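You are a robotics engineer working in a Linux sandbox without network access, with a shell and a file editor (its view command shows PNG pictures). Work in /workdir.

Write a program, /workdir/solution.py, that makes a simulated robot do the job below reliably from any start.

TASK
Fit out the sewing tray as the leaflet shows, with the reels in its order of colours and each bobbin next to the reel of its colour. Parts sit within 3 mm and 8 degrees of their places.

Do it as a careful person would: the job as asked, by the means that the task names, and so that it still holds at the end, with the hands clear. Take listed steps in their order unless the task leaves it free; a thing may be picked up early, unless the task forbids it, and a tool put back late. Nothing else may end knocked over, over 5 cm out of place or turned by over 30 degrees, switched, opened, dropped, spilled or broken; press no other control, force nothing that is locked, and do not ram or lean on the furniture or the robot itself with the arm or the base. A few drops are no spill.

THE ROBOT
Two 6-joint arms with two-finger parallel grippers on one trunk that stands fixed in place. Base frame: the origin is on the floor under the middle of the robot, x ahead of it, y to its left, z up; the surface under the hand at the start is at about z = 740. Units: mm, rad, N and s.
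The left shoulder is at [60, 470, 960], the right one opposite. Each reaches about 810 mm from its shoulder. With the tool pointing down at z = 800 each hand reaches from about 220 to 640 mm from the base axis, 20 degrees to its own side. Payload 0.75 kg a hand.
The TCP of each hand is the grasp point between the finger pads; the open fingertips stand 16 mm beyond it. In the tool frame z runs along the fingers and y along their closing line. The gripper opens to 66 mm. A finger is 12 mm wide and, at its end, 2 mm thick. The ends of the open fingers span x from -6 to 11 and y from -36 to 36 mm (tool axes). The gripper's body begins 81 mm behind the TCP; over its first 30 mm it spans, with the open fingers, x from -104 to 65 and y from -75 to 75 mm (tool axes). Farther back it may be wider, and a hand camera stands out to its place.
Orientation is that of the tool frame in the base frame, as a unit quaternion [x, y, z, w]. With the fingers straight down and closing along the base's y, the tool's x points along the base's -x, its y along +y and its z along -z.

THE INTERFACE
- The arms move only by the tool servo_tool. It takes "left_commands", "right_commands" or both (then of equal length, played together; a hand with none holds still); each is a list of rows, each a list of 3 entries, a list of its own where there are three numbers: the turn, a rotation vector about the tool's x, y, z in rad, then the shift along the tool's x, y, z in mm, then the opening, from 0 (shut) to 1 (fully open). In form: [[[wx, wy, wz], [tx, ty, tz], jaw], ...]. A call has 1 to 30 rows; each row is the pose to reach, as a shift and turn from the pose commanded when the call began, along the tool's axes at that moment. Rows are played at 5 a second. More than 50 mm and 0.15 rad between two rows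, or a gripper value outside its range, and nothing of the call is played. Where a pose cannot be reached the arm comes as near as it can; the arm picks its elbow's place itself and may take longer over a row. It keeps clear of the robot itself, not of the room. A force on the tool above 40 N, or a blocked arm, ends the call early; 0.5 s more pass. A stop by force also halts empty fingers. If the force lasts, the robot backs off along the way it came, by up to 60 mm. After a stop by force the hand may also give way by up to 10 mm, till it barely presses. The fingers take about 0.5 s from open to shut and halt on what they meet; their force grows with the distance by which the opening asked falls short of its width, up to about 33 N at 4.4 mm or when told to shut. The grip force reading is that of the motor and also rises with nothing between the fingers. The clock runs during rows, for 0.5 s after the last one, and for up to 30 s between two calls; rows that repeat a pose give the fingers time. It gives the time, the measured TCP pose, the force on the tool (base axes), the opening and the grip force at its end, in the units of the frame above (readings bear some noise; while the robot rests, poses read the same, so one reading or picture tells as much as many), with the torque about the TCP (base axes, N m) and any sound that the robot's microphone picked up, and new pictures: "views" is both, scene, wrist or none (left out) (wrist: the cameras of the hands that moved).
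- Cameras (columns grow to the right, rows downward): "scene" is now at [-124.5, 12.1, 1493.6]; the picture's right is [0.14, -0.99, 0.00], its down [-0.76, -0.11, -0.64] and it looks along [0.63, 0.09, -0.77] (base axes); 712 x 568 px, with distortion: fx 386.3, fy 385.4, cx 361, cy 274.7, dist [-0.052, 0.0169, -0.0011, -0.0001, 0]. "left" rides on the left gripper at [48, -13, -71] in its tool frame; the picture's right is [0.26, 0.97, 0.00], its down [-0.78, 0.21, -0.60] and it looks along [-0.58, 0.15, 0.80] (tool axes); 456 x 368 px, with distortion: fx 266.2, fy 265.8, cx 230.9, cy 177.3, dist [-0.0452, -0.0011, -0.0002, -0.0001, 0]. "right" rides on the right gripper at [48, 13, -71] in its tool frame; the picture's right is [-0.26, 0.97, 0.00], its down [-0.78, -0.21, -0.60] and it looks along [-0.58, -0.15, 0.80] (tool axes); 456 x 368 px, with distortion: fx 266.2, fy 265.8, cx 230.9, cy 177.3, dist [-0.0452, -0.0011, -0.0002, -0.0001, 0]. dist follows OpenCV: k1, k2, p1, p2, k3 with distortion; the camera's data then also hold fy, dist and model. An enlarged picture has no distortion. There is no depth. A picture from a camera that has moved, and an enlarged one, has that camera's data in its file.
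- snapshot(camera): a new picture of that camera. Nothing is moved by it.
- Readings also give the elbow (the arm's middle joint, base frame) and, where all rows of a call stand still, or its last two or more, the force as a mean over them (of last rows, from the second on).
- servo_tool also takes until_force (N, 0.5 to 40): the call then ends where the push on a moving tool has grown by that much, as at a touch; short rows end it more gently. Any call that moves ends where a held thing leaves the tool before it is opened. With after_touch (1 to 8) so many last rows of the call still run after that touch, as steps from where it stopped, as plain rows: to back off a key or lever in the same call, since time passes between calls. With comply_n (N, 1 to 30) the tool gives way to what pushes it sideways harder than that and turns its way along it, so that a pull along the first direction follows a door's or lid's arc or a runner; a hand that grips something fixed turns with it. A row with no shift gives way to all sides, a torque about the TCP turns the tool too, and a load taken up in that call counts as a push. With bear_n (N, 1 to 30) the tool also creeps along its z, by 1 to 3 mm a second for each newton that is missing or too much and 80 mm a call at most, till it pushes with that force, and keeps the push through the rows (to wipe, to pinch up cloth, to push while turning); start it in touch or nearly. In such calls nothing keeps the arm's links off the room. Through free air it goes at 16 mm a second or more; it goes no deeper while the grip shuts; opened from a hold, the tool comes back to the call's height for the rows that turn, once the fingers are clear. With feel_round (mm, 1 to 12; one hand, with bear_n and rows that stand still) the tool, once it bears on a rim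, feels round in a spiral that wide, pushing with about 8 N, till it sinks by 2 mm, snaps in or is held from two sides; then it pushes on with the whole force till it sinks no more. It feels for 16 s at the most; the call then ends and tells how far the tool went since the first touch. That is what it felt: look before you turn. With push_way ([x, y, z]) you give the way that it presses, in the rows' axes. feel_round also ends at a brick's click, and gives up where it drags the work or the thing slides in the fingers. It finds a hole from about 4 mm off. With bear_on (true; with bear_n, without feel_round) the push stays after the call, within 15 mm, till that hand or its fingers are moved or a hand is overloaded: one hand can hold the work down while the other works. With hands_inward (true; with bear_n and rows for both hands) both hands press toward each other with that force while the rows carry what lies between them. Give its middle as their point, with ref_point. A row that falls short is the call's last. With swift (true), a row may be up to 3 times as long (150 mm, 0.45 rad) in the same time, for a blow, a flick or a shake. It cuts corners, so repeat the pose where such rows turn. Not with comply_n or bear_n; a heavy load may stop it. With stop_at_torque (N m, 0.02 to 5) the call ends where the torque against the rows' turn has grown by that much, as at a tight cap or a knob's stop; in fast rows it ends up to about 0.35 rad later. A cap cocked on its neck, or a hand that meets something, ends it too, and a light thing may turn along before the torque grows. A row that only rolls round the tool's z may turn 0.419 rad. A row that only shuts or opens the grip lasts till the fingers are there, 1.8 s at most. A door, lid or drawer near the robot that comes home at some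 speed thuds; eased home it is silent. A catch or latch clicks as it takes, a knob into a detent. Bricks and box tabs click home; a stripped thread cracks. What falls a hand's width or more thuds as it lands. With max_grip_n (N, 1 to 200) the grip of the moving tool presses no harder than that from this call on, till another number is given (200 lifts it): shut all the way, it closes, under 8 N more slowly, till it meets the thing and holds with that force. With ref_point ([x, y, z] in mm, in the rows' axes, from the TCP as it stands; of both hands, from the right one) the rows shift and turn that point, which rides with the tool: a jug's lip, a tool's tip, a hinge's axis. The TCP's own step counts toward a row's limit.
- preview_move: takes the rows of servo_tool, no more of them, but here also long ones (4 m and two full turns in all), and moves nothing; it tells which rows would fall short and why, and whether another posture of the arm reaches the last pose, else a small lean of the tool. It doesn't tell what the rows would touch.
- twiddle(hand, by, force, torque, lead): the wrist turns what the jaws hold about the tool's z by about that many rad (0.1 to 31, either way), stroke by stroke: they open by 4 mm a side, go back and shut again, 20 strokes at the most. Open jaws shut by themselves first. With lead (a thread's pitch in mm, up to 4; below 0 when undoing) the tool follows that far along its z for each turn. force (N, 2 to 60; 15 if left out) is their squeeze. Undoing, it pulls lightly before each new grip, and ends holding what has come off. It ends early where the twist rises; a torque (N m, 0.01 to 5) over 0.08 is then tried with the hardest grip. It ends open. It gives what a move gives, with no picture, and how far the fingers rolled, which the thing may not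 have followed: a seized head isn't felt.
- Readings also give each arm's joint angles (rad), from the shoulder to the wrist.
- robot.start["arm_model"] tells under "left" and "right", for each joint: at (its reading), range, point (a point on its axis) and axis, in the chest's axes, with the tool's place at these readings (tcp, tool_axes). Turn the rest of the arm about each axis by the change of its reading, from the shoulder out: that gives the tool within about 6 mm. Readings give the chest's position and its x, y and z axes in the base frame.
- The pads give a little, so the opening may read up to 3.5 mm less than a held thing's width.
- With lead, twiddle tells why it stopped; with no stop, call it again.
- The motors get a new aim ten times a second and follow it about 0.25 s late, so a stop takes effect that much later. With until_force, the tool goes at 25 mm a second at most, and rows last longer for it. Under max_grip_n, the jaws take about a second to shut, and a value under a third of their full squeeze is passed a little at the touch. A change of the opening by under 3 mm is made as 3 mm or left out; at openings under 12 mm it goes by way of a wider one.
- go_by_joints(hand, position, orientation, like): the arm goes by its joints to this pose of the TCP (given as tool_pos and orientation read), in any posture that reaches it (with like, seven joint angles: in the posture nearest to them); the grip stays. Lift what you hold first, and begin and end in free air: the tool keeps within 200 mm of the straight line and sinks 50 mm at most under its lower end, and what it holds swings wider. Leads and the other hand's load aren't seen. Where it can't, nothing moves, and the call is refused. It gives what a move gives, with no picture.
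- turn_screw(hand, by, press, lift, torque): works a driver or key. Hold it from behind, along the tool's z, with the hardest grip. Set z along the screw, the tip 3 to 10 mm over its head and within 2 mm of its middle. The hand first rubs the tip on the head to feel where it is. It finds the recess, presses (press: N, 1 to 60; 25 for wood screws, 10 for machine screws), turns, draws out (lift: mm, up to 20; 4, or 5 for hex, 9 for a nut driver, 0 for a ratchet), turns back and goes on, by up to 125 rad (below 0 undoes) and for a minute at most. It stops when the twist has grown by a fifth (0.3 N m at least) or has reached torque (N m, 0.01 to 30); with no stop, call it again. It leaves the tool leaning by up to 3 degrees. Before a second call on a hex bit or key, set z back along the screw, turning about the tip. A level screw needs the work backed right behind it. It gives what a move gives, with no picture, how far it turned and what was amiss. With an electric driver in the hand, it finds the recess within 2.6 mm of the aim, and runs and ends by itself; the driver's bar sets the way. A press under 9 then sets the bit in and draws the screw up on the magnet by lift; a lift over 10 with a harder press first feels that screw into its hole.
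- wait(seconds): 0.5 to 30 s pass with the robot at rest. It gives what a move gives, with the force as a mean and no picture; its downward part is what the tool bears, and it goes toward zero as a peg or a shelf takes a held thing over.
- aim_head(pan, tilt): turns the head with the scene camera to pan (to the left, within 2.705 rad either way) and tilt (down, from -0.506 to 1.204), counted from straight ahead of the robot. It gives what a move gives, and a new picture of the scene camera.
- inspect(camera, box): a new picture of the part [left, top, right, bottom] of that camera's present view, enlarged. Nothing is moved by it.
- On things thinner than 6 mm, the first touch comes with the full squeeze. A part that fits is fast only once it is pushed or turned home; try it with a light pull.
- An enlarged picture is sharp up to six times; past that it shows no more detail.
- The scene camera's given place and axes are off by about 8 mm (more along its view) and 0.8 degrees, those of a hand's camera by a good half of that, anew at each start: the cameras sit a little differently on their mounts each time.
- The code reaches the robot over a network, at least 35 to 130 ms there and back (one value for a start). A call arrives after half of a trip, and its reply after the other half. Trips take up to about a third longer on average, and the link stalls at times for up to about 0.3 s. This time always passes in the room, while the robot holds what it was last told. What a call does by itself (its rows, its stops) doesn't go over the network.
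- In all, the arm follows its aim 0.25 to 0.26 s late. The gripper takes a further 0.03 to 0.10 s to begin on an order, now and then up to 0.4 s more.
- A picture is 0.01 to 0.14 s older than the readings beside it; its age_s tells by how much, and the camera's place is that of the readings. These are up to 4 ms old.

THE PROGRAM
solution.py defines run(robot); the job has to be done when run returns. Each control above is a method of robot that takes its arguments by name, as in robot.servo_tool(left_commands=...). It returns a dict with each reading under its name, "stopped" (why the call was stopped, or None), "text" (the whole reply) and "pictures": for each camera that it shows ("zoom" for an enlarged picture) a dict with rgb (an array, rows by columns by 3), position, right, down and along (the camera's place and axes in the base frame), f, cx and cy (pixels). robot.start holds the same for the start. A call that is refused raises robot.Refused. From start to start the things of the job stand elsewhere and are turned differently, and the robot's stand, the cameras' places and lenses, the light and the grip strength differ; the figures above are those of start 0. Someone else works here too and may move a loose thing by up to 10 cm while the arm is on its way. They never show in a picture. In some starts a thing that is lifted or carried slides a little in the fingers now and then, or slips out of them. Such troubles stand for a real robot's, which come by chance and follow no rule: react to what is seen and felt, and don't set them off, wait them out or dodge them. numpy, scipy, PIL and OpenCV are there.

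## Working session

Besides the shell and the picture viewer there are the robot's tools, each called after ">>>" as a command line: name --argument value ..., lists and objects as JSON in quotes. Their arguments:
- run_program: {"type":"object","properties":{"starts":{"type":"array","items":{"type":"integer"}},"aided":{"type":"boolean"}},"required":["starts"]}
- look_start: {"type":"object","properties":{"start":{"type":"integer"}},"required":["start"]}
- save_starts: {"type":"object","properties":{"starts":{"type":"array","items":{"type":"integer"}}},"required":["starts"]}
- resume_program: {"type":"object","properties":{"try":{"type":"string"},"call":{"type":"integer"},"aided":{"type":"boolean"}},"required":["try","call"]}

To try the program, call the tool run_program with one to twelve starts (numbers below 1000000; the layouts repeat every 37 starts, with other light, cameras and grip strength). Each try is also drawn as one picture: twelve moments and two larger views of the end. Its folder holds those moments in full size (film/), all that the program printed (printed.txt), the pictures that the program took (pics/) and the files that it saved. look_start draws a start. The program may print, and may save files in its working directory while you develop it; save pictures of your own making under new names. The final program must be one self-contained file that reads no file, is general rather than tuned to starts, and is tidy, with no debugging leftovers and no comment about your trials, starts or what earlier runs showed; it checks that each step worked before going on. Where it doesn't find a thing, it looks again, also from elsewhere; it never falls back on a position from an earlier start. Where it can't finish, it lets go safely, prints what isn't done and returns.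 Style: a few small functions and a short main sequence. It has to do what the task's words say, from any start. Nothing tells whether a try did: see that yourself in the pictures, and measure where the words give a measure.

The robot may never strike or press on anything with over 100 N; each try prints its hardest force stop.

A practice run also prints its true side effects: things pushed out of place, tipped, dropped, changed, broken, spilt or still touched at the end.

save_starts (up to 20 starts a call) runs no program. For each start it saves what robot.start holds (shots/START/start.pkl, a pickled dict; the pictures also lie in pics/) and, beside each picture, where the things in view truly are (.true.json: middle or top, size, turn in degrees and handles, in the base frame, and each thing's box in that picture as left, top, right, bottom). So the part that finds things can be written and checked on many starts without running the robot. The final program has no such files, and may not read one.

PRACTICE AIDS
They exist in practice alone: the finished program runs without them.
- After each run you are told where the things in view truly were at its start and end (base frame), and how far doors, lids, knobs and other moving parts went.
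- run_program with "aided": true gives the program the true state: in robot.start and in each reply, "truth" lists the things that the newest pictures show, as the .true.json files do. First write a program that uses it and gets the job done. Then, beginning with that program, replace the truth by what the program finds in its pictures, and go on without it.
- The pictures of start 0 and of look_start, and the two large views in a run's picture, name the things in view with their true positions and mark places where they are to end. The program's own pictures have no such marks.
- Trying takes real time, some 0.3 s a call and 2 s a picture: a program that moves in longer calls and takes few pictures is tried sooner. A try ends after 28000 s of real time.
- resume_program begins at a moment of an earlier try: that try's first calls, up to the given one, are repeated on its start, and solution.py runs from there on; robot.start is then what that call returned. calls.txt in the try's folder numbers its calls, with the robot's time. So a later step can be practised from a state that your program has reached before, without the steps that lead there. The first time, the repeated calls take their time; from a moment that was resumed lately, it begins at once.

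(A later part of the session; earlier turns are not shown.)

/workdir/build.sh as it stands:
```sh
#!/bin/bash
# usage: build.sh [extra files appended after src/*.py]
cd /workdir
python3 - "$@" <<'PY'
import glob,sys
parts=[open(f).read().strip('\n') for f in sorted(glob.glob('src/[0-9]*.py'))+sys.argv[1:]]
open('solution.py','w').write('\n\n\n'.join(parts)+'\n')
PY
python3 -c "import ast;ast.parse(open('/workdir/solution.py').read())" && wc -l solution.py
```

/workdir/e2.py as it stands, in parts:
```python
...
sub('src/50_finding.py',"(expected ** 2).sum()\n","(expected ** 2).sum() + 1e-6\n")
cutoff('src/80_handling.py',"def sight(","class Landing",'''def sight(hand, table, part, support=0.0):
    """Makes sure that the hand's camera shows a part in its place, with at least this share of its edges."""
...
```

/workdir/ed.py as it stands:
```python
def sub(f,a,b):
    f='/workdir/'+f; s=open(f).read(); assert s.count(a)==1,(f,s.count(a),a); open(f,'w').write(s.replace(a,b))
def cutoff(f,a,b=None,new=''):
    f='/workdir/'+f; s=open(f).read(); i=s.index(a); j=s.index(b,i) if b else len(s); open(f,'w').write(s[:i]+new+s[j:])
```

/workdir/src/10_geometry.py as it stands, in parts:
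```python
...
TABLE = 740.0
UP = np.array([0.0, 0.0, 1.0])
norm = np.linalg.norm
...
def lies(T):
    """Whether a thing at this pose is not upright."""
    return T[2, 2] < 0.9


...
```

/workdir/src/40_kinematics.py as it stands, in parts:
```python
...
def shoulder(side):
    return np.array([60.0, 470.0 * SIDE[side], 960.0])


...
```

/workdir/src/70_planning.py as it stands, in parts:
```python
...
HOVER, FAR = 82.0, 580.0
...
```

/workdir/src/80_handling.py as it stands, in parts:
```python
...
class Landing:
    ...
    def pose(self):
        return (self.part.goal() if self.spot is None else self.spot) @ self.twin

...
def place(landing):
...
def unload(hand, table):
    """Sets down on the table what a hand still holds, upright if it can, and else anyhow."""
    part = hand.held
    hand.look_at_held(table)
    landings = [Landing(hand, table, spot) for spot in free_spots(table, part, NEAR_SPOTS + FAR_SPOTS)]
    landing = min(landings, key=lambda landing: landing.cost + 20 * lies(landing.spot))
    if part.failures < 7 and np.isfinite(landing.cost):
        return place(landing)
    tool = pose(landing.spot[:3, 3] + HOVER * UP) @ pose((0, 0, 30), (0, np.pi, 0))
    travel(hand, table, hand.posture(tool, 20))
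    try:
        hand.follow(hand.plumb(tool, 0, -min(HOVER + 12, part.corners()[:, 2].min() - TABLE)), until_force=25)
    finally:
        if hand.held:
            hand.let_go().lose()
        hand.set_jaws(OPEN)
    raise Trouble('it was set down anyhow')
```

```bash
cd /workdir && cat src/55_table.py src/25_parts.py; cat exp/trace.py
```

```text
# ---------------------------------------------------------------- what stands on the table

def grid(xs, half):
    return list(itertools.product(xs, range(-half, half + 1, 130)))


HEAD_AIMS = ((0.0, 0.8), (0.3, 0.85), (-0.3, 0.85))
EVERYWHERE = grid(range(250, 900, 130), 650)
TRUNK = Body('trunk', [box((-200, 187), (-600, 600), (0, 850), 'finger')]
             + [Round(95, 850, 1250, 'finger', shoulder(side)[:2]) for side in SIDE], np.eye(4))


def colour_order(view, leaflet):
    """The threads in the order in which the leaflet's view from above shows reels and bobbins."""
    ring = 3.3 * np.array([(0, np.cos(a), np.sin(a)) for a in np.arange(8) * np.pi / 4])
    spots = np.array([[(0, -70 - 15.1 * i, s) for s in (58, 31)] for i in range(5)])
    points = (spots[:, :, None] + ring).reshape(5, -1, 3)
    inks, best = unit(tones(0.7 * np.array([COLOURS[t] for t in THREADS])) - tones(COLOURS['steel'] / 2)), (-9, None)
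    for shift in itertools.product([0], range(-4, 5, 2), range(-4, 5, 2)):
        seen = np.median(sample(view.softened(0.7)[1], view.project(apply(leaflet.pose, points + shift))), axis=1)
        fits = (seen - tones(COLOURS['steel'] / 2)) @ inks.T
        best = max([best] + [(fits[range(5), order].sum(), order) for order in itertools.permutations(range(5))])
    return [THREADS[i] for i in best[1]]


class Table:
    """The tray, its parts in the leaflet's order and what else stands about, each where it was last seen."""

    def __init__(self, view):
        self.tray, self.rack = Body('tray', tray_solids()), Body('rack', rack_solids(), np.eye(4))
        self.leaflet = Body('leaflet', leaflet_solids())
        self.tape = Body('tape', [box((-10, 10), (-500, 500), (0, 0.05), 'tape')])
        given, self.pulls = view.pose, 0
        self.aim_camera(view)
        finder = Finder(view)
        finder.accept([self.tray])
        self.find_leaflet(finder)
        outline = finder.keep_to_table()
        self.sides, front = ConvexHull(outline[outline[:, 0] < 800]).equations, outline[:, 0].min()
        finder.place([self.tape], yaws(1), grid([front + 20], 260), enough=0.3)
        beyond = Body('beyond', [box((-300, front - 8), (-900, 900), (0, 0.05), 'finger')], upright(0, 0))
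        self.backdrop = [self.leaflet, self.tape, beyond]
        self.steps = make_steps(self.tray, colour_order(view, self.leaflet))
        self.parts = sum(self.steps, [])
        for divider, groove in zip(self.parts, GROOVES):
            divider.pose = groove
            divider.ride(self.rack)
        finder.place([self.rack] + self.parts[:3], yaws(36, 2 * np.pi), grid([300, 430], 260))
        self.bodies = [self.tray, self.rack] + self.backdrop + self.parts
        for part in sorted(self.parts[3:], key=lambda p: -p.reach):
            self.seek(finder, part)
        loose = [self.tray, self.rack] + [part for part in self.parts[3:] if not part.lost]
        fit(view, loose, self.bodies, [stiffness(4, 0.006)] + [on_table(body, 5, 0.03) for body in loose], (3, 2.5))
        self.head_error = inverse(given) @ view.pose

    def aim_camera(self, view):
        """Finds the tray, and by its known size on the table where the head camera truly is."""
        tray, given = self.tray, view.pose
        Finder(view).place([tray], yaws(18), grid([400, 530, 660], 260), turns=2, enough=0.4)
        found = []
        for at in (tray.pose, stepped(tray.pose, np.r_[np.zeros(5), np.pi])):
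            view.pose, tray.pose = given, at
            result = fit(view, [tray], [tray], [stiffness((6, 6, 12), 0.012), on_table(tray, 20, 0.05)], (8, 6, 4, 3))
            found.append((result.support[0], view.pose, tray.pose))
        _, view.pose, tray.pose = max(found, key=lambda f: f[0])

    def find_leaflet(self, finder):
        """Finds the leaflet by its edges, since its paper may look like the wall."""
        leaflet, scene, guesses, found = self.leaflet, [self.leaflet] + finder.known, [], []
        for spot, yaw in itertools.product(grid([690, 770], 260), (-0.12, -0.04, 0.04, 0.12)):
            leaflet.pose = upright(*spot, TABLE, yaw) @ pose(turn=(0, 0.51, 0))
            guesses.append((search(finder.levels[4], [leaflet], scene, 21, mover=leaflet), leaflet.pose))
        for _, at in sorted(guesses, key=lambda f: -f[0])[:6]:
            foot = finder.view.on_level(finder.view.project(at[:3, 3]), TABLE)
            finder.settle([leaflet], pose(foot - at[:3, 3]) @ at)
            found.append((fit(finder.view, [leaflet], scene, [FAST, on_table(leaflet, 5, 0.03)], (3,)).support[0], leaflet.pose))
        support, leaflet.pose = max(found, key=lambda f: f[0])
        if support < 0.25:
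            raise Trouble('the leaflet is not to be seen')
        finder.accept([leaflet])

    def margin(self, points):
        """How far inside the table's edges the points are."""
        return -(points[..., :2] @ self.sides[:, :2].T + self.sides[:, 2]).max(-1)

    def group(self, body):
        return [body] + [other for other in self.bodies if other.rides_on(body)]

    def others(self, part):
        """What the hand and this part must keep clear of."""
        return [body for body in self.bodies if body not in self.group(part) and body.high[2] > 1] + [TRUNK]

    def pinned(self, body):
        """Whether a body cannot move against the tray."""
        return body is self.tray or body.rides_on(self.tray) and body.play < 1

    def freedom(self, body):
        """The stiffness with which a picture may correct a body's pose."""
        if body is self.tray:
            return FAST
        if body.rides_on(self.tray):
            return on_table(body, 0.1 + 0.35 * body.play, 0.008 * body.play)
        return on_table(body, 2, 1.5 / body.reach)

    def update(self, view):
        """Checks each thing against a new picture from the head, and searches for those that are not there."""
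        view.pose = view.pose @ self.head_error
        finder = Finder(view)
        finder.accept([self.tape, self.leaflet])
        finder.keep_to_table()
        for base in (self.tray, self.rack):
            group, known = self.group(base), base.pose
            found = [finder.settle(group, known)]
            if found[0][0] < 0.35:
                rests = [upright(0, 0, 0, yaw_of(known) + turn) for turn in np.arange(-0.9, 0.91, 0.15)]
                found.append(finder.find(group, rests, known[:2, 3] + 90 * np.array(grid((-130, 0, 130), 130)) / 130))
            base.pose = max(found, key=lambda f: f[0])[1]
            finder.accept([base])
        about = sorted((part for part in self.parts if not isinstance(part.carrier, View)), key=lambda part: -part.reach)
        doubtful = [part for part in about if part.lost or not self.confirms(finder, part)]
        finder.accept([part for part in about if part not in doubtful])
        for part in doubtful:
            known = part.carrier, part.local
            there = not part.lost and presence(finder.levels[2], part, self.bodies) > -0.6 * part.seated()
            if not self.seek(finder, part, part.on_side(24)) and there:
                (part.carrier, part.local), part.lost = known, False
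                finder.accept([part])

    def seek(self, finder, part, fallen=()):
        """Searches table, tray and rack for a part, upright or in other ways; tells whether it was found."""
        part.lose()
        found = [finder.find([part], part.headings(), EVERYWHERE, part.turns), finder.find([part], fallen, EVERYWHERE, 2, 0.8)]
        for i, (merit, at) in enumerate(found):
            if merit and (np.abs(apply(inverse(self.tray.pose) @ at, part.middle)) < self.tray.high)[:2].all():
                found[i] = finder.settle([part], raised(at, FLOOR))
        for at in self.rack.pose @ GROOVES if part.flat else ():
            if all(norm((other.pose - at)[:3, 3]) > 20 for other in self.parts if other is not part):
                found.append(finder.settle([part], at))
        merit, at = max(found, key=lambda f: f[0])
        part.lose()
        if merit > 0.3:
            part.pose, part.lost = at, False
            finder.accept([part])
        return not part.lost

    def confirms(self, finder, part):
        """Whether a picture from the head shows a part where it is thought to be."""
        if not finder.view.shows(finder.view.project(part.centre())):
            return True
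        if part.rides_on(self.tray):
            return presence(finder.levels[2], part, self.bodies) > -0.3
        return finder.merit(part, self.bodies, self.freedom(part)) > 0.3


def survey(robot, table=None):
    """Finds the things on the table, or finds them again; turns the head other ways while some are missing."""
    for aim in HEAD_AIMS:
        try:
            if table:
                table.update(panorama(robot, *aim))
            table = table or Table(panorama(robot, *aim))
            if not any(part.lost for part in table.parts):
                break
        except MISHAPS as trouble:
            print(trouble)
    return table
# ---------------------------------------------------------------- the things of the job

COLOURS = {name: np.array(rgb, float) for name, rgb in dict(
    table=(110, 130, 140), tray=(150, 114, 72), felt=(62, 79, 69), wood=(180, 160, 116), ply=(197, 188, 145),
    walnut=(80, 60, 46), steel=(135, 140, 128), brass=(122, 108, 52), hole=(40, 32, 22), paper=(245, 253, 245),
    red=(152, 52, 51), blue=(52, 80, 142), yellow=(190, 165, 49), green=(62, 120, 62), purple=(96, 67, 120),
    pink=(200, 128, 155), white=(200, 207, 195), teal=(68, 114, 145), plush=(160, 95, 97),
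    tape=(180, 183, 140), finger=(35, 35, 35)).items()}
THREADS = ('red', 'blue', 'yellow', 'green', 'purple')
COLOURS.update({'dark ' + thread: 0.35 * COLOURS[thread] for thread in THREADS})
FLOOR, RIM, PITCH, ROW, SLOTS = 7.4, 31.0, 34.0, 30.0, (27.5, 87.5)
BLOCK_HOLE, BLOCK_PEG = (11.0, 11.0), (-12.0, -12.0)
GROOVES = [pose((0, y, 5)) for y in (40, 0, -40)]
ROUND = 24


def between_slots(half, slots):
    """The stretches from -half to half that are left by slots of 6 mm."""
    return np.reshape([-half, *(s + d for s in slots for d in (-3, 3)), half], (-1, 2))


def tray_solids():
    """x runs toward the square cells, y toward the row of pegs."""
    solids = [box((-154, 154), (-66.5, 66.5), (0, FLOOR - 0.02), 'tray'),
              box((-145, 145), (-57.5, 57.5), (FLOOR - 0.02, FLOOR), 'felt')]
    for k in (-1, 1):
        walls = ((-154, 154), (57.5 * k, 66.5 * k)), ((145 * k, 154 * k), (-57.5, 57.5))
        slots = [((x - 3, x + 3), (57.48 * k, 61.5 * k)) for x in SLOTS] + [((144.98 * k, 149 * k), (-3, 3))]
        solids += [box(xs, ys, (FLOOR, RIM - 0.04), 'tray') for xs, ys in walls]
        solids += [box(xs, ys, (FLOOR, RIM - 0.02), 'walnut') for xs, ys in slots]
    return (solids + [Round(2.65, FLOOR, 42, 'wood', (PITCH * i - 128, ROW)) for i in range(5)]
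            + [Round(3, FLOOR, 18.4, 'wood', (x, -ROW)) for x in (-111, -9)])


def divider_solids(half, notches, whole, notched):
    return ([box((-half, half), (-2.5, 2.5), whole, 'ply')]
            + [box(xs, (-2.5, 2.5), notched, 'ply') for xs in between_slots(half, notches)])


def rack_solids():
    return ([box((-45, 45), (-52, 52), (0, 5), 'walnut')]
            + [box((-45, 45), ys, (5, 12.1), 'walnut') for ys in between_slots(52, (-40, 0, 40))])


def leaflet_solids():
    """The board stands in the y-z plane, with its print toward -x; of that, the tray as seen from above."""
    return [box((0, 3), (-210, 210), (0, 300), 'paper'), box((-0.02, 0), (-197, -58), (14, 74), 'tray'),
            box((-0.04, 0), (-193, -62), (18, 70), 'felt')]


class Part(Body):
    """A thing with a seat on a base, which can be taken after some other parts are seated.

    width is what the fingers span, level how high their tips are, and offsets where along x they may hold.
    entry is the height over its seat at which it first meets something, play its freedom there.
    sides is the number of turns about z that leave it alike, turns how many are tried to find it.
    """

    def __init__(self, name, solids, base, seat, width, level, entry, play=0.5, sides=ROUND, offsets=(0,),
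                 after=(), turns=1, squeeze=200):
        super().__init__(name, solids)
        self.base, self.seat, self.width, self.level = base, seat, width, level
        self.entry, self.play, self.sides, self.offsets = entry, play, sides, offsets
        self.after, self.turns, self.squeeze = after, turns, squeeze
        self.long, self.flat = self.reach > 60, width < 10
        self.failures, self.legs, self.tried = 0, 0, []

    def twins(self, at):
        """The poses that look the same as this one."""
        return at @ np.array([pose(turn=(0, 0, 2 * np.pi * i / self.sides)) for i in range(self.sides)])

    def headings(self):
        """Turns about the vertical that are close enough together to find the part by.

        The ends of the long divider are hard to tell apart from afar, so it is taken not to have swung round.
        """
        if self.long and self.sides == 1:
            return [upright(0, 0, 0, self.heading + turn) for turn in np.linspace(-1.5, 1.5, 19)]
        return yaws(*{ROUND: (1,), 2: (12,), 1: (4, np.pi / 2)}[self.sides])

    def on_side(self, count):
        """The ways in which the part may lie after a fall, each at so many headings."""
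        over = pose((-self.high[2] / 2, 0, self.width / 2), (0, np.pi / 2, 0))
        faces = [] if self.long else yaws(1 if self.sides == ROUND else 4, 2 * np.pi)
        return [heading @ over @ face for heading in yaws(count, 2 * np.pi) for face in faces]

    def berth(self):
        return 3 if not self.carrier and self.high[2] * self.pose[2, 2] > 3 * self.width else 1

    def lose(self):
        """Takes the part out of the scene till it is found again."""
        if self.local is not None and not self.lost:
            self.heading = yaw_of(self.pose)
        self.carrier, self.local, self.lost = None, upright(0, 0, 0), True

    def goal(self):
        return self.base.pose @ self.seat

    def due(self):
        """Whether the part is still to be seated, and can be."""
        hopeful = self.failures < 6 and self.legs < 16 and not self.lost
        return hopeful and not self.seated() and all(part.seated() for part in self.after)

    def seated(self):
        misses = norm(apply(self.pose, np.eye(4, 3) * 12) - [apply(at, np.eye(4, 3) * 12) for at in self.twins(self.goal())], axis=2)
        return self.carrier is self.base and misses[:, 3].min() < 2.1 and misses.max(1).min() < 3.8


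def make_dividers(tray):
    long = Part('long divider', divider_solids(148.5, SLOTS, (0, 11.5), (11.5, 24)), tray, upright(0, 0, FLOOR),
                width=5, level=11, entry=24, sides=1, offsets=(0, -25, -50, 50, -75, 70, -105, 105))
    return [long] + [Part('short divider', divider_solids(61, [0], (12.5, 24), (0, 12.5)), tray,
                          upright(x, 0, FLOOR, np.pi / 2), width=5, level=12, entry=24, sides=2,
                          offsets=(-19, 19, -32, 32), after=[long]) for x in SLOTS]


def make_reel(thread, tray, place):
    solids = [Round(13.4, 0, 3.2, 'wood'), Round(12.76, 3.2, 38.8, thread), Round(13.4, 38.8, 42, 'wood'),
              disc(10.9, 42, thread), disc(4.8, 42, 'wood', layer=2), disc(3, 42, 'hole', layer=3)]
    return Part(thread + ' reel', solids, tray, upright(PITCH * place - 128, ROW, FLOOR), width=26.8, level=28, entry=35)


def make_rail(tray):
    solids = [box((-81, 81), (-13, 13), (0, 33), 'wood')] + [Round(2.3, 33, 43, 'steel', (PITCH * i, 0)) for i in range(-2, 3)]
    return Part('rail', solids, tray, upright(-60, -ROW, FLOOR), width=26, level=20, entry=11.4, sides=2,
                offsets=(0, -17, 17, -34, 34, -51, 51, -68, 68))


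def make_bobbin(thread, rail, place):
    return Part(thread + ' bobbin', [Round(10.1, 0, 12, thread), disc(3, 12, 'dark ' + thread)], rail.base,
                upright(PITCH * place - 128, -ROW, FLOOR + 33), width=20.2, level=3, entry=10, after=[rail])


def make_tubs(tray, dividers):
    """The three round things that stand loose in cells."""
    ribbon = [Round(23, 0, 2, 'white'), Round(21.4, 2, 40.5, 'pink'), Round(23, 40.5, 42.5, 'white'),
              disc(15.9, 42.5, 'pink'), disc(5, 42.5, 'white', layer=2)]
    canister = [Round(22.7, 0, 3.8, 'steel'), Round(22.7, 3.8, 35.8, 'teal'), Round(22.7, 35.8, 48.5, 'steel'),
                disc(19, 48.5, 'teal')]
    pins = [disc(1.55, 50.7, 'paper', (10 * np.cos(a), 10 * np.sin(a))) for a in np.arange(6) * np.pi / 3]
    pincushion = [Round(23, 0, 35, 'walnut'), Soft(20.5, 35, 42, 'plush', top_radius=21),
                  Soft(21, 42, 48, 'plush', top_radius=15.5), Soft(15.5, 48, 50.5, 'plush', top_radius=11)] + pins
    loose = dict(entry=24, play=4, after=dividers)
    return [Part('pincushion', pincushion, tray, upright(57.5, ROW, FLOOR), width=46, level=27, turns=5, **loose),
            Part('canister', canister, tray, upright(117.5, ROW, FLOOR), width=45.4, level=33, **loose),
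            Part('ribbon', ribbon, tray, upright(57.5, -ROW, FLOOR), width=45, level=29, squeeze=4, **loose)]


def make_stand(tray, dividers):
    """The block and the two things that it holds."""
    solids = [box((-26.3, 26.3), (-26.3, 26.3), (0, 35.6), 'walnut'), disc(8.6, 35.6, 'hole', BLOCK_HOLE),
              Round(5.4, 35.6, 47.7, 'wood', BLOCK_PEG)]
    block = Part('block', solids, tray, upright(117.5, -ROW, FLOOR), width=52.6, level=26.5, entry=24, play=1.2,
                 sides=1, after=dividers, turns=4)
    thimble = [Round(9.5, 0, 1.7, 'brass'), Round(8.6, 1.7, 19, 'brass', top_radius=7.1),
               Round(7.1, 19, 21, 'brass', top_radius=6)]
    case = [Round(7.9, 0, 46, 'wood'), Round(7.9, 46, 51, 'teal'), Round(7.9, 51, 58.6, 'wood')]
    return [block, Part('thimble', thimble, block, upright(*BLOCK_PEG, 35.6), width=16.4, level=6, entry=12, after=[block]),
            Part('needle case', case, block, upright(*BLOCK_HOLE, 15.6), width=15.8, level=44, entry=20, after=[block])]


def make_steps(tray, order):
    """The parts of each of the leaflet's steps, for this order of the threads."""
    dividers, rail = make_dividers(tray), make_rail(tray)
    stand = make_stand(tray, dividers)
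    return [dividers[:1], dividers[1:], [make_reel(thread, tray, i) for i, thread in enumerate(order)], [rail],
            [make_bobbin(thread, rail, i) for i, thread in enumerate(order)], make_tubs(tray, dividers), stand[:1], stand[1:]]
import pickle, time, os, traceback
np.set_printoptions(precision=2, suppress=True, linewidth=220)
class TR:
    n=0; calls=0; t0=time.time(); out=open('trace.txt','w'); table=None; hands=[]; stop=None; truth=None; merits=[]
def tr(*a):
    print('[%d %ds]'%(TR.calls,time.time()-TR.t0),*a,file=TR.out,flush=True)
def fmt(t): return ' '.join('%.1f'%x for x in t[:3])+' | '+' '.join('%.0f'%(1000*x) for x in t[3:])
def _state(hand,table):
    pic=dict(hand.picture); pic['rgb']=cv2.imencode('.png',pic['rgb'])[1]
    return dict(side=hand.side,pic=pic,view=hand.view.pose,mount=hand.mount,q=hand.q,aim=hand.aim,width=hand.width,errors=hand.errors.copy(),spread=hand.spread.copy(),
                poses=[b.pose for b in table.bodies],names=[b.name for b in table.bodies],held=hand.held and table.bodies.index(hand.held),taken=hand.held and hand.held.home,
                carriers=[table.bodies.index(b.carrier) if isinstance(b.carrier,Body) else None for b in table.bodies],truth=TR.truth)
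def _wrap(owner,name):
    def deco(g):
        f=getattr(owner,name) if not isinstance(owner,dict) else owner[name]
        h=lambda *a,**k:g(f,*a,**k)
        owner.__setitem__(name,h) if isinstance(owner,dict) else setattr(owner,name,h)
    return deco
@_wrap(Hand,'look')
def _(f,self,table,*a,**k):
    self.expose(table); TR.n+=1; before=self.tool(); s0=_state(self,table); r=f(self,table,*a,**k); s1=_state(self,table); del s1['pic']
    pickle.dump((s0,s1),open('look%03d.pkl'%TR.n,'wb'))
    tr('  look',TR.n,self.side[0],'corr',fmt(twist(inverse(before)@self.tool())),' '.join('%s:%.2f'%(b.name[:3]+b.name.split()[-1][0],s) for b,s in r.items())); return r
@_wrap(Hand,'look_at_held')
def _(f,self,table,*a,**k):
    r=f(self,table,*a,**k); pad=self.tool()@pose(PAD)
    tr('  held %.2f'%r,fmt(twist(inverse(pad)@self.held.pose@inverse(self.view.pose@self.held.home)@pad))); return r
@_wrap(globals(),'reach')
def _(f,hand,table,target,*a,**k):
    c=TR.calls; f(hand,table,target,*a,**k); tr('  reach',TR.calls-c,'miss %.1f'%hand.miss(target),fmt(np.r_[apply(hand.tool(),PAD)-apply(target,PAD),twist(inverse(target)@hand.tool())[3:]]),'run-in',TR.runin,'w',hand.width)
@_wrap(globals(),'descent_to')
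def _(f,hand,table,tool):
    d=f(hand,table,tool); TR.runin=round(hand.tool(d[0])[2,3]-tool[2,3]); return d
@_wrap(Landing,'look')
def _(f,self,*a,**k):
    r=f(self,*a,**k); h=self.hand; tr('    LAND',self.part.name,'h %.1f'%self.height(),'err',fmt(twist(inverse(self.pose())@self.part.pose)),'F',np.round(h.reply[h.side+'_wrist_force']).astype(int),_true(self)); return r
@_wrap(globals(),'release')
def _(f,l):
    try: f(l)
    finally: tr('    RELEASED',l.part.name,fmt(twist(inverse(l.pose())@l.part.pose)),l.part.seated())
@_wrap(Finder,'merit')
def _(f,self,body,*a):
    m=f(self,body,*a); TR.merits.append('%s:%.2f'%(body.name[:3]+body.name.split()[-1][0],m)); return m
@_wrap(globals(),'presence')
def _(f,view,body,scene):
    m=f(view,body,scene); TR.merits.append('%s:p%.2f'%(body.name[:3]+body.name.split()[-1][0],m))
    if view.f<400: tr('  presence %.2f'%m,body.name)
    return m
@_wrap(Table,'update')
def _(f,self,view,*a,**k):
    TR.merits=[]; before=[b.pose for b in self.bodies]; pickle.dump(_bodies(self),open('before%03d.pkl'%TR.n,'wb')); f(self,view,*a,**k); tr('UPDATE',' '.join(TR.merits))
    for b,at in zip(self.bodies,before):
        if norm(b.pose-at)>1.5 and not b.carrier: tr('   moved',b.name,fmt(twist(at)),'->',fmt(twist(b.pose)),'LOST' if b.lost else '')
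def _bodies(table):
    return dict(poses=[b.pose for b in table.bodies],names=[b.name for b in table.bodies],carriers=[table.bodies.index(b.carrier) if isinstance(b.carrier,Body) else None for b in table.bodies],lost=[b.lost for b in table.bodies],camera=table.head_error)
@_wrap(globals(),'plan')
def _(f,hands,table,part,*a,**k):
    if TR.stop and TR.stop(part): raise SystemExit
    t0=time.time(); L=f(hands,table,part,*a,**k); tr('PLAN',part.name,L[0].side,'tilt %.0f'%np.degrees(np.arctan2(-L[1][2,0],-L[1][2,2])),'cost %.1f'%(time.time()-t0),'grip',apply(L[1],PAD),'from',part.pose[:3,3],'' if L[2] is None else 'VIA %s'%L[2][:2,3]); return L
@_wrap(Trouble,'__init__')
def _(f,self,*a):
    f(self,*a); tr('TROUBLE',*a)
class Spy:
    def __init__(s,robot): s.r=robot; s.start=robot.start; s.Refused=robot.Refused; s.log=[]
    def __getattr__(s,name):
        def call(**k):
            TR.calls+=1; r=getattr(s.r,name)(**k)
            s.log.append((name,k,{a:b for a,b in r.items() if a not in('pictures',)}))
            if 'truth' in r: TR.truth=r['truth']
            if r.get('stopped'): tr('STOPPED',name,r['stopped'],'|',r['text'][:300].replace('\n',' '))
            if 'sound' in r: tr('SOUND',r['sound'])
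            return r
        return call
@_wrap(globals(),'panorama')
def _(f,*a,**k):
    v=f(*a,**k); TR.n+=1; cv2.imwrite('survey%03d.jpg'%TR.n,v.rgb[...,::-1].clip(0,255).astype(np.uint8),[cv2.IMWRITE_JPEG_QUALITY,96]); pickle.dump((v.f,v.middle,v.pose),open('survey%03d.pkl'%TR.n,'wb')); tr('survey',TR.n); return v
_run=run
def run(robot):
    spy=Spy(robot)
    try: _run(spy)
    except SystemExit: pass
    except Exception: tr(traceback.format_exc()); print(traceback.format_exc()[-300:])
    try: _check(spy)
    except Exception: tr(traceback.format_exc())
    pickle.dump(spy.log,open('calls.pkl','wb')); tr('END')
def _true(l):
    if not TR.truth: return ''
    T=[t for t in TR.truth if t['name']=='sewing tray']
    if not T: return ''
    T=upright(*T[0]['centre'][:2],740,np.radians(T[0]['yaw'])); want=(inverse(l.table.tray.pose)@l.part.pose)[:3,3]
    o=[(apply(inverse(T),t['centre']),t['tilt']) for t in TR.truth if t['name'].split()[-1]==l.part.name.split()[-1]]
    if not o: return ''
    c,t=min(o,key=lambda x:norm(x[0][:2]-want[:2]))
    return 'TRUE %s tilt %d'%((c-(l.part.goal()@l.part.twins(np.eye(4))[0]@pose(l.part.middle))[:3,3]*0-apply(inverse(l.table.tray.pose)@l.part.goal(),l.part.middle)).round(1),t)
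@_wrap(Landing,'true_up')
def _(f,self):
    g=self.hand.grip(); f(self); tr('    TRUEUP change',fmt(twist(g@inverse(self.hand.grip()))),'total',fmt(twist(self.first_grip@inverse(self.hand.grip()))),_true(self))
@_wrap(Landing,'attempt')
def _(f,self):
    tr('    ATTEMPT',self.part.name,self.shift); r=f(self); tr('    RESULT',self.part.name,r,_true(self)); return r
@_wrap(Hand,'look_at_tray')
def _(f,self,table):
    b=table.tray.pose; r=f(self,table)
    if not r or norm(b-table.tray.pose)>1e-6: tr('    TRAYLOOK',r,fmt(twist(inverse(b)@table.tray.pose)))
    return r

@_wrap(globals(),'survey')
def _(f,*a,**k):
    TR.table=f(*a,**k); return TR.table
@_wrap(globals(),'draw_tray')
def _(f,hands,table,*d):
    b=table.tray.pose; tr('PULL',d[-1]); f(hands,table,*d); tr('PULLED',fmt(twist(table.tray.pose)-twist(b)))
def _check(robot):
    if 'truth' not in robot.start or not TR.table: return
    T=TR.table; r=robot.aim_head(pan=0,tilt=0.8); v=View(r['pictures']['scene']); v.pose=v.pose@T.head_error; seen=list(r['truth'])
    for pan in np.arange(0.5,1.7,0.07):
        new=robot.aim_head(pan=float(pan*np.sign(T.tray.pose[1,0])),tilt=0.8)['truth']; seen+=new
        if any('needle' in t['name'] for t in new) and any('thimble' in t['name'] for t in new) and any('ribbon' in t['name'] for t in seen): break
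    pickle.dump(seen,open('endtruth.pkl','wb'))
    t=[t for t in seen if t['name']=='sewing tray'][0]; tray=upright(*t['centre'][:2],740,np.radians(t['yaw'])); out=[]; worst=0
    if abs(yaw_of(inverse(tray)@T.tray.pose))>2: tray=tray@upright(0,0,0,np.pi)
    for p in T.parts:
        seat=p.seat if p.base is T.tray else p.base.seat@p.seat; want=apply(seat,p.middle); key=p.name.split()
        c=[(apply(inverse(tray),t['centre'])-want,t) for t in seen if key[-1] in t['name']]
        if not c: out.append(p.name+':unseen'); continue
        d,t=min(c,key=lambda x:norm(x[0])); e=norm(d[:2]); worst=max(worst,e)
        turn=(t['yaw']-np.degrees(yaw_of(tray@seat))+180/p.sides)%(360/p.sides)-180/p.sides if p.sides<ROUND else 0
        if e>1.3 or abs(d[2])>1.2 or t['tilt']>1 or abs(turn)>2: out.append('%s:%.1f,%.1f,%.1f t%d y%.0f'%(p.name,*d,t['tilt'],turn))
    tr('CHECK worst %.1f'%worst,'; '.join(out))
```

```bash
cd /workdir && cp -r src old/src_c10
python3 - <<'E'
from ed import sub
sub('src/80_handling.py',"""    landing = min(landings, key=lambda landing: landing.cost + 20 * lies(landing.spot))
    if part.failures < 7 and np.isfinite(landing.cost):
        return place(landing)
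    tool = pose(landing.spot[:3, 3] + HOVER * UP) @ pose((0, 0, 30), (0, np.pi, 0))
""","""    landing = min(landings, key=lambda landing: landing.cost + 20 * lies(landing.spot))
    if part.failures < 7 and np.isfinite(landing.cost):
        return place(landing)
    spot = min((landing.spot[:3, 3] for landing in landings), key=lambda spot: norm(spot - shoulder(hand.side)))
    tool = pose((*spot[:2], TABLE + HOVER + 30), (0, np.pi, 0))
""")
E
./build.sh exp/trace.py; df -h /workdir | tail -1; du -sh runs
```

```text
2102 solution.py
/dev/vda        252G   13G   69G  16% /
11G	runs
```

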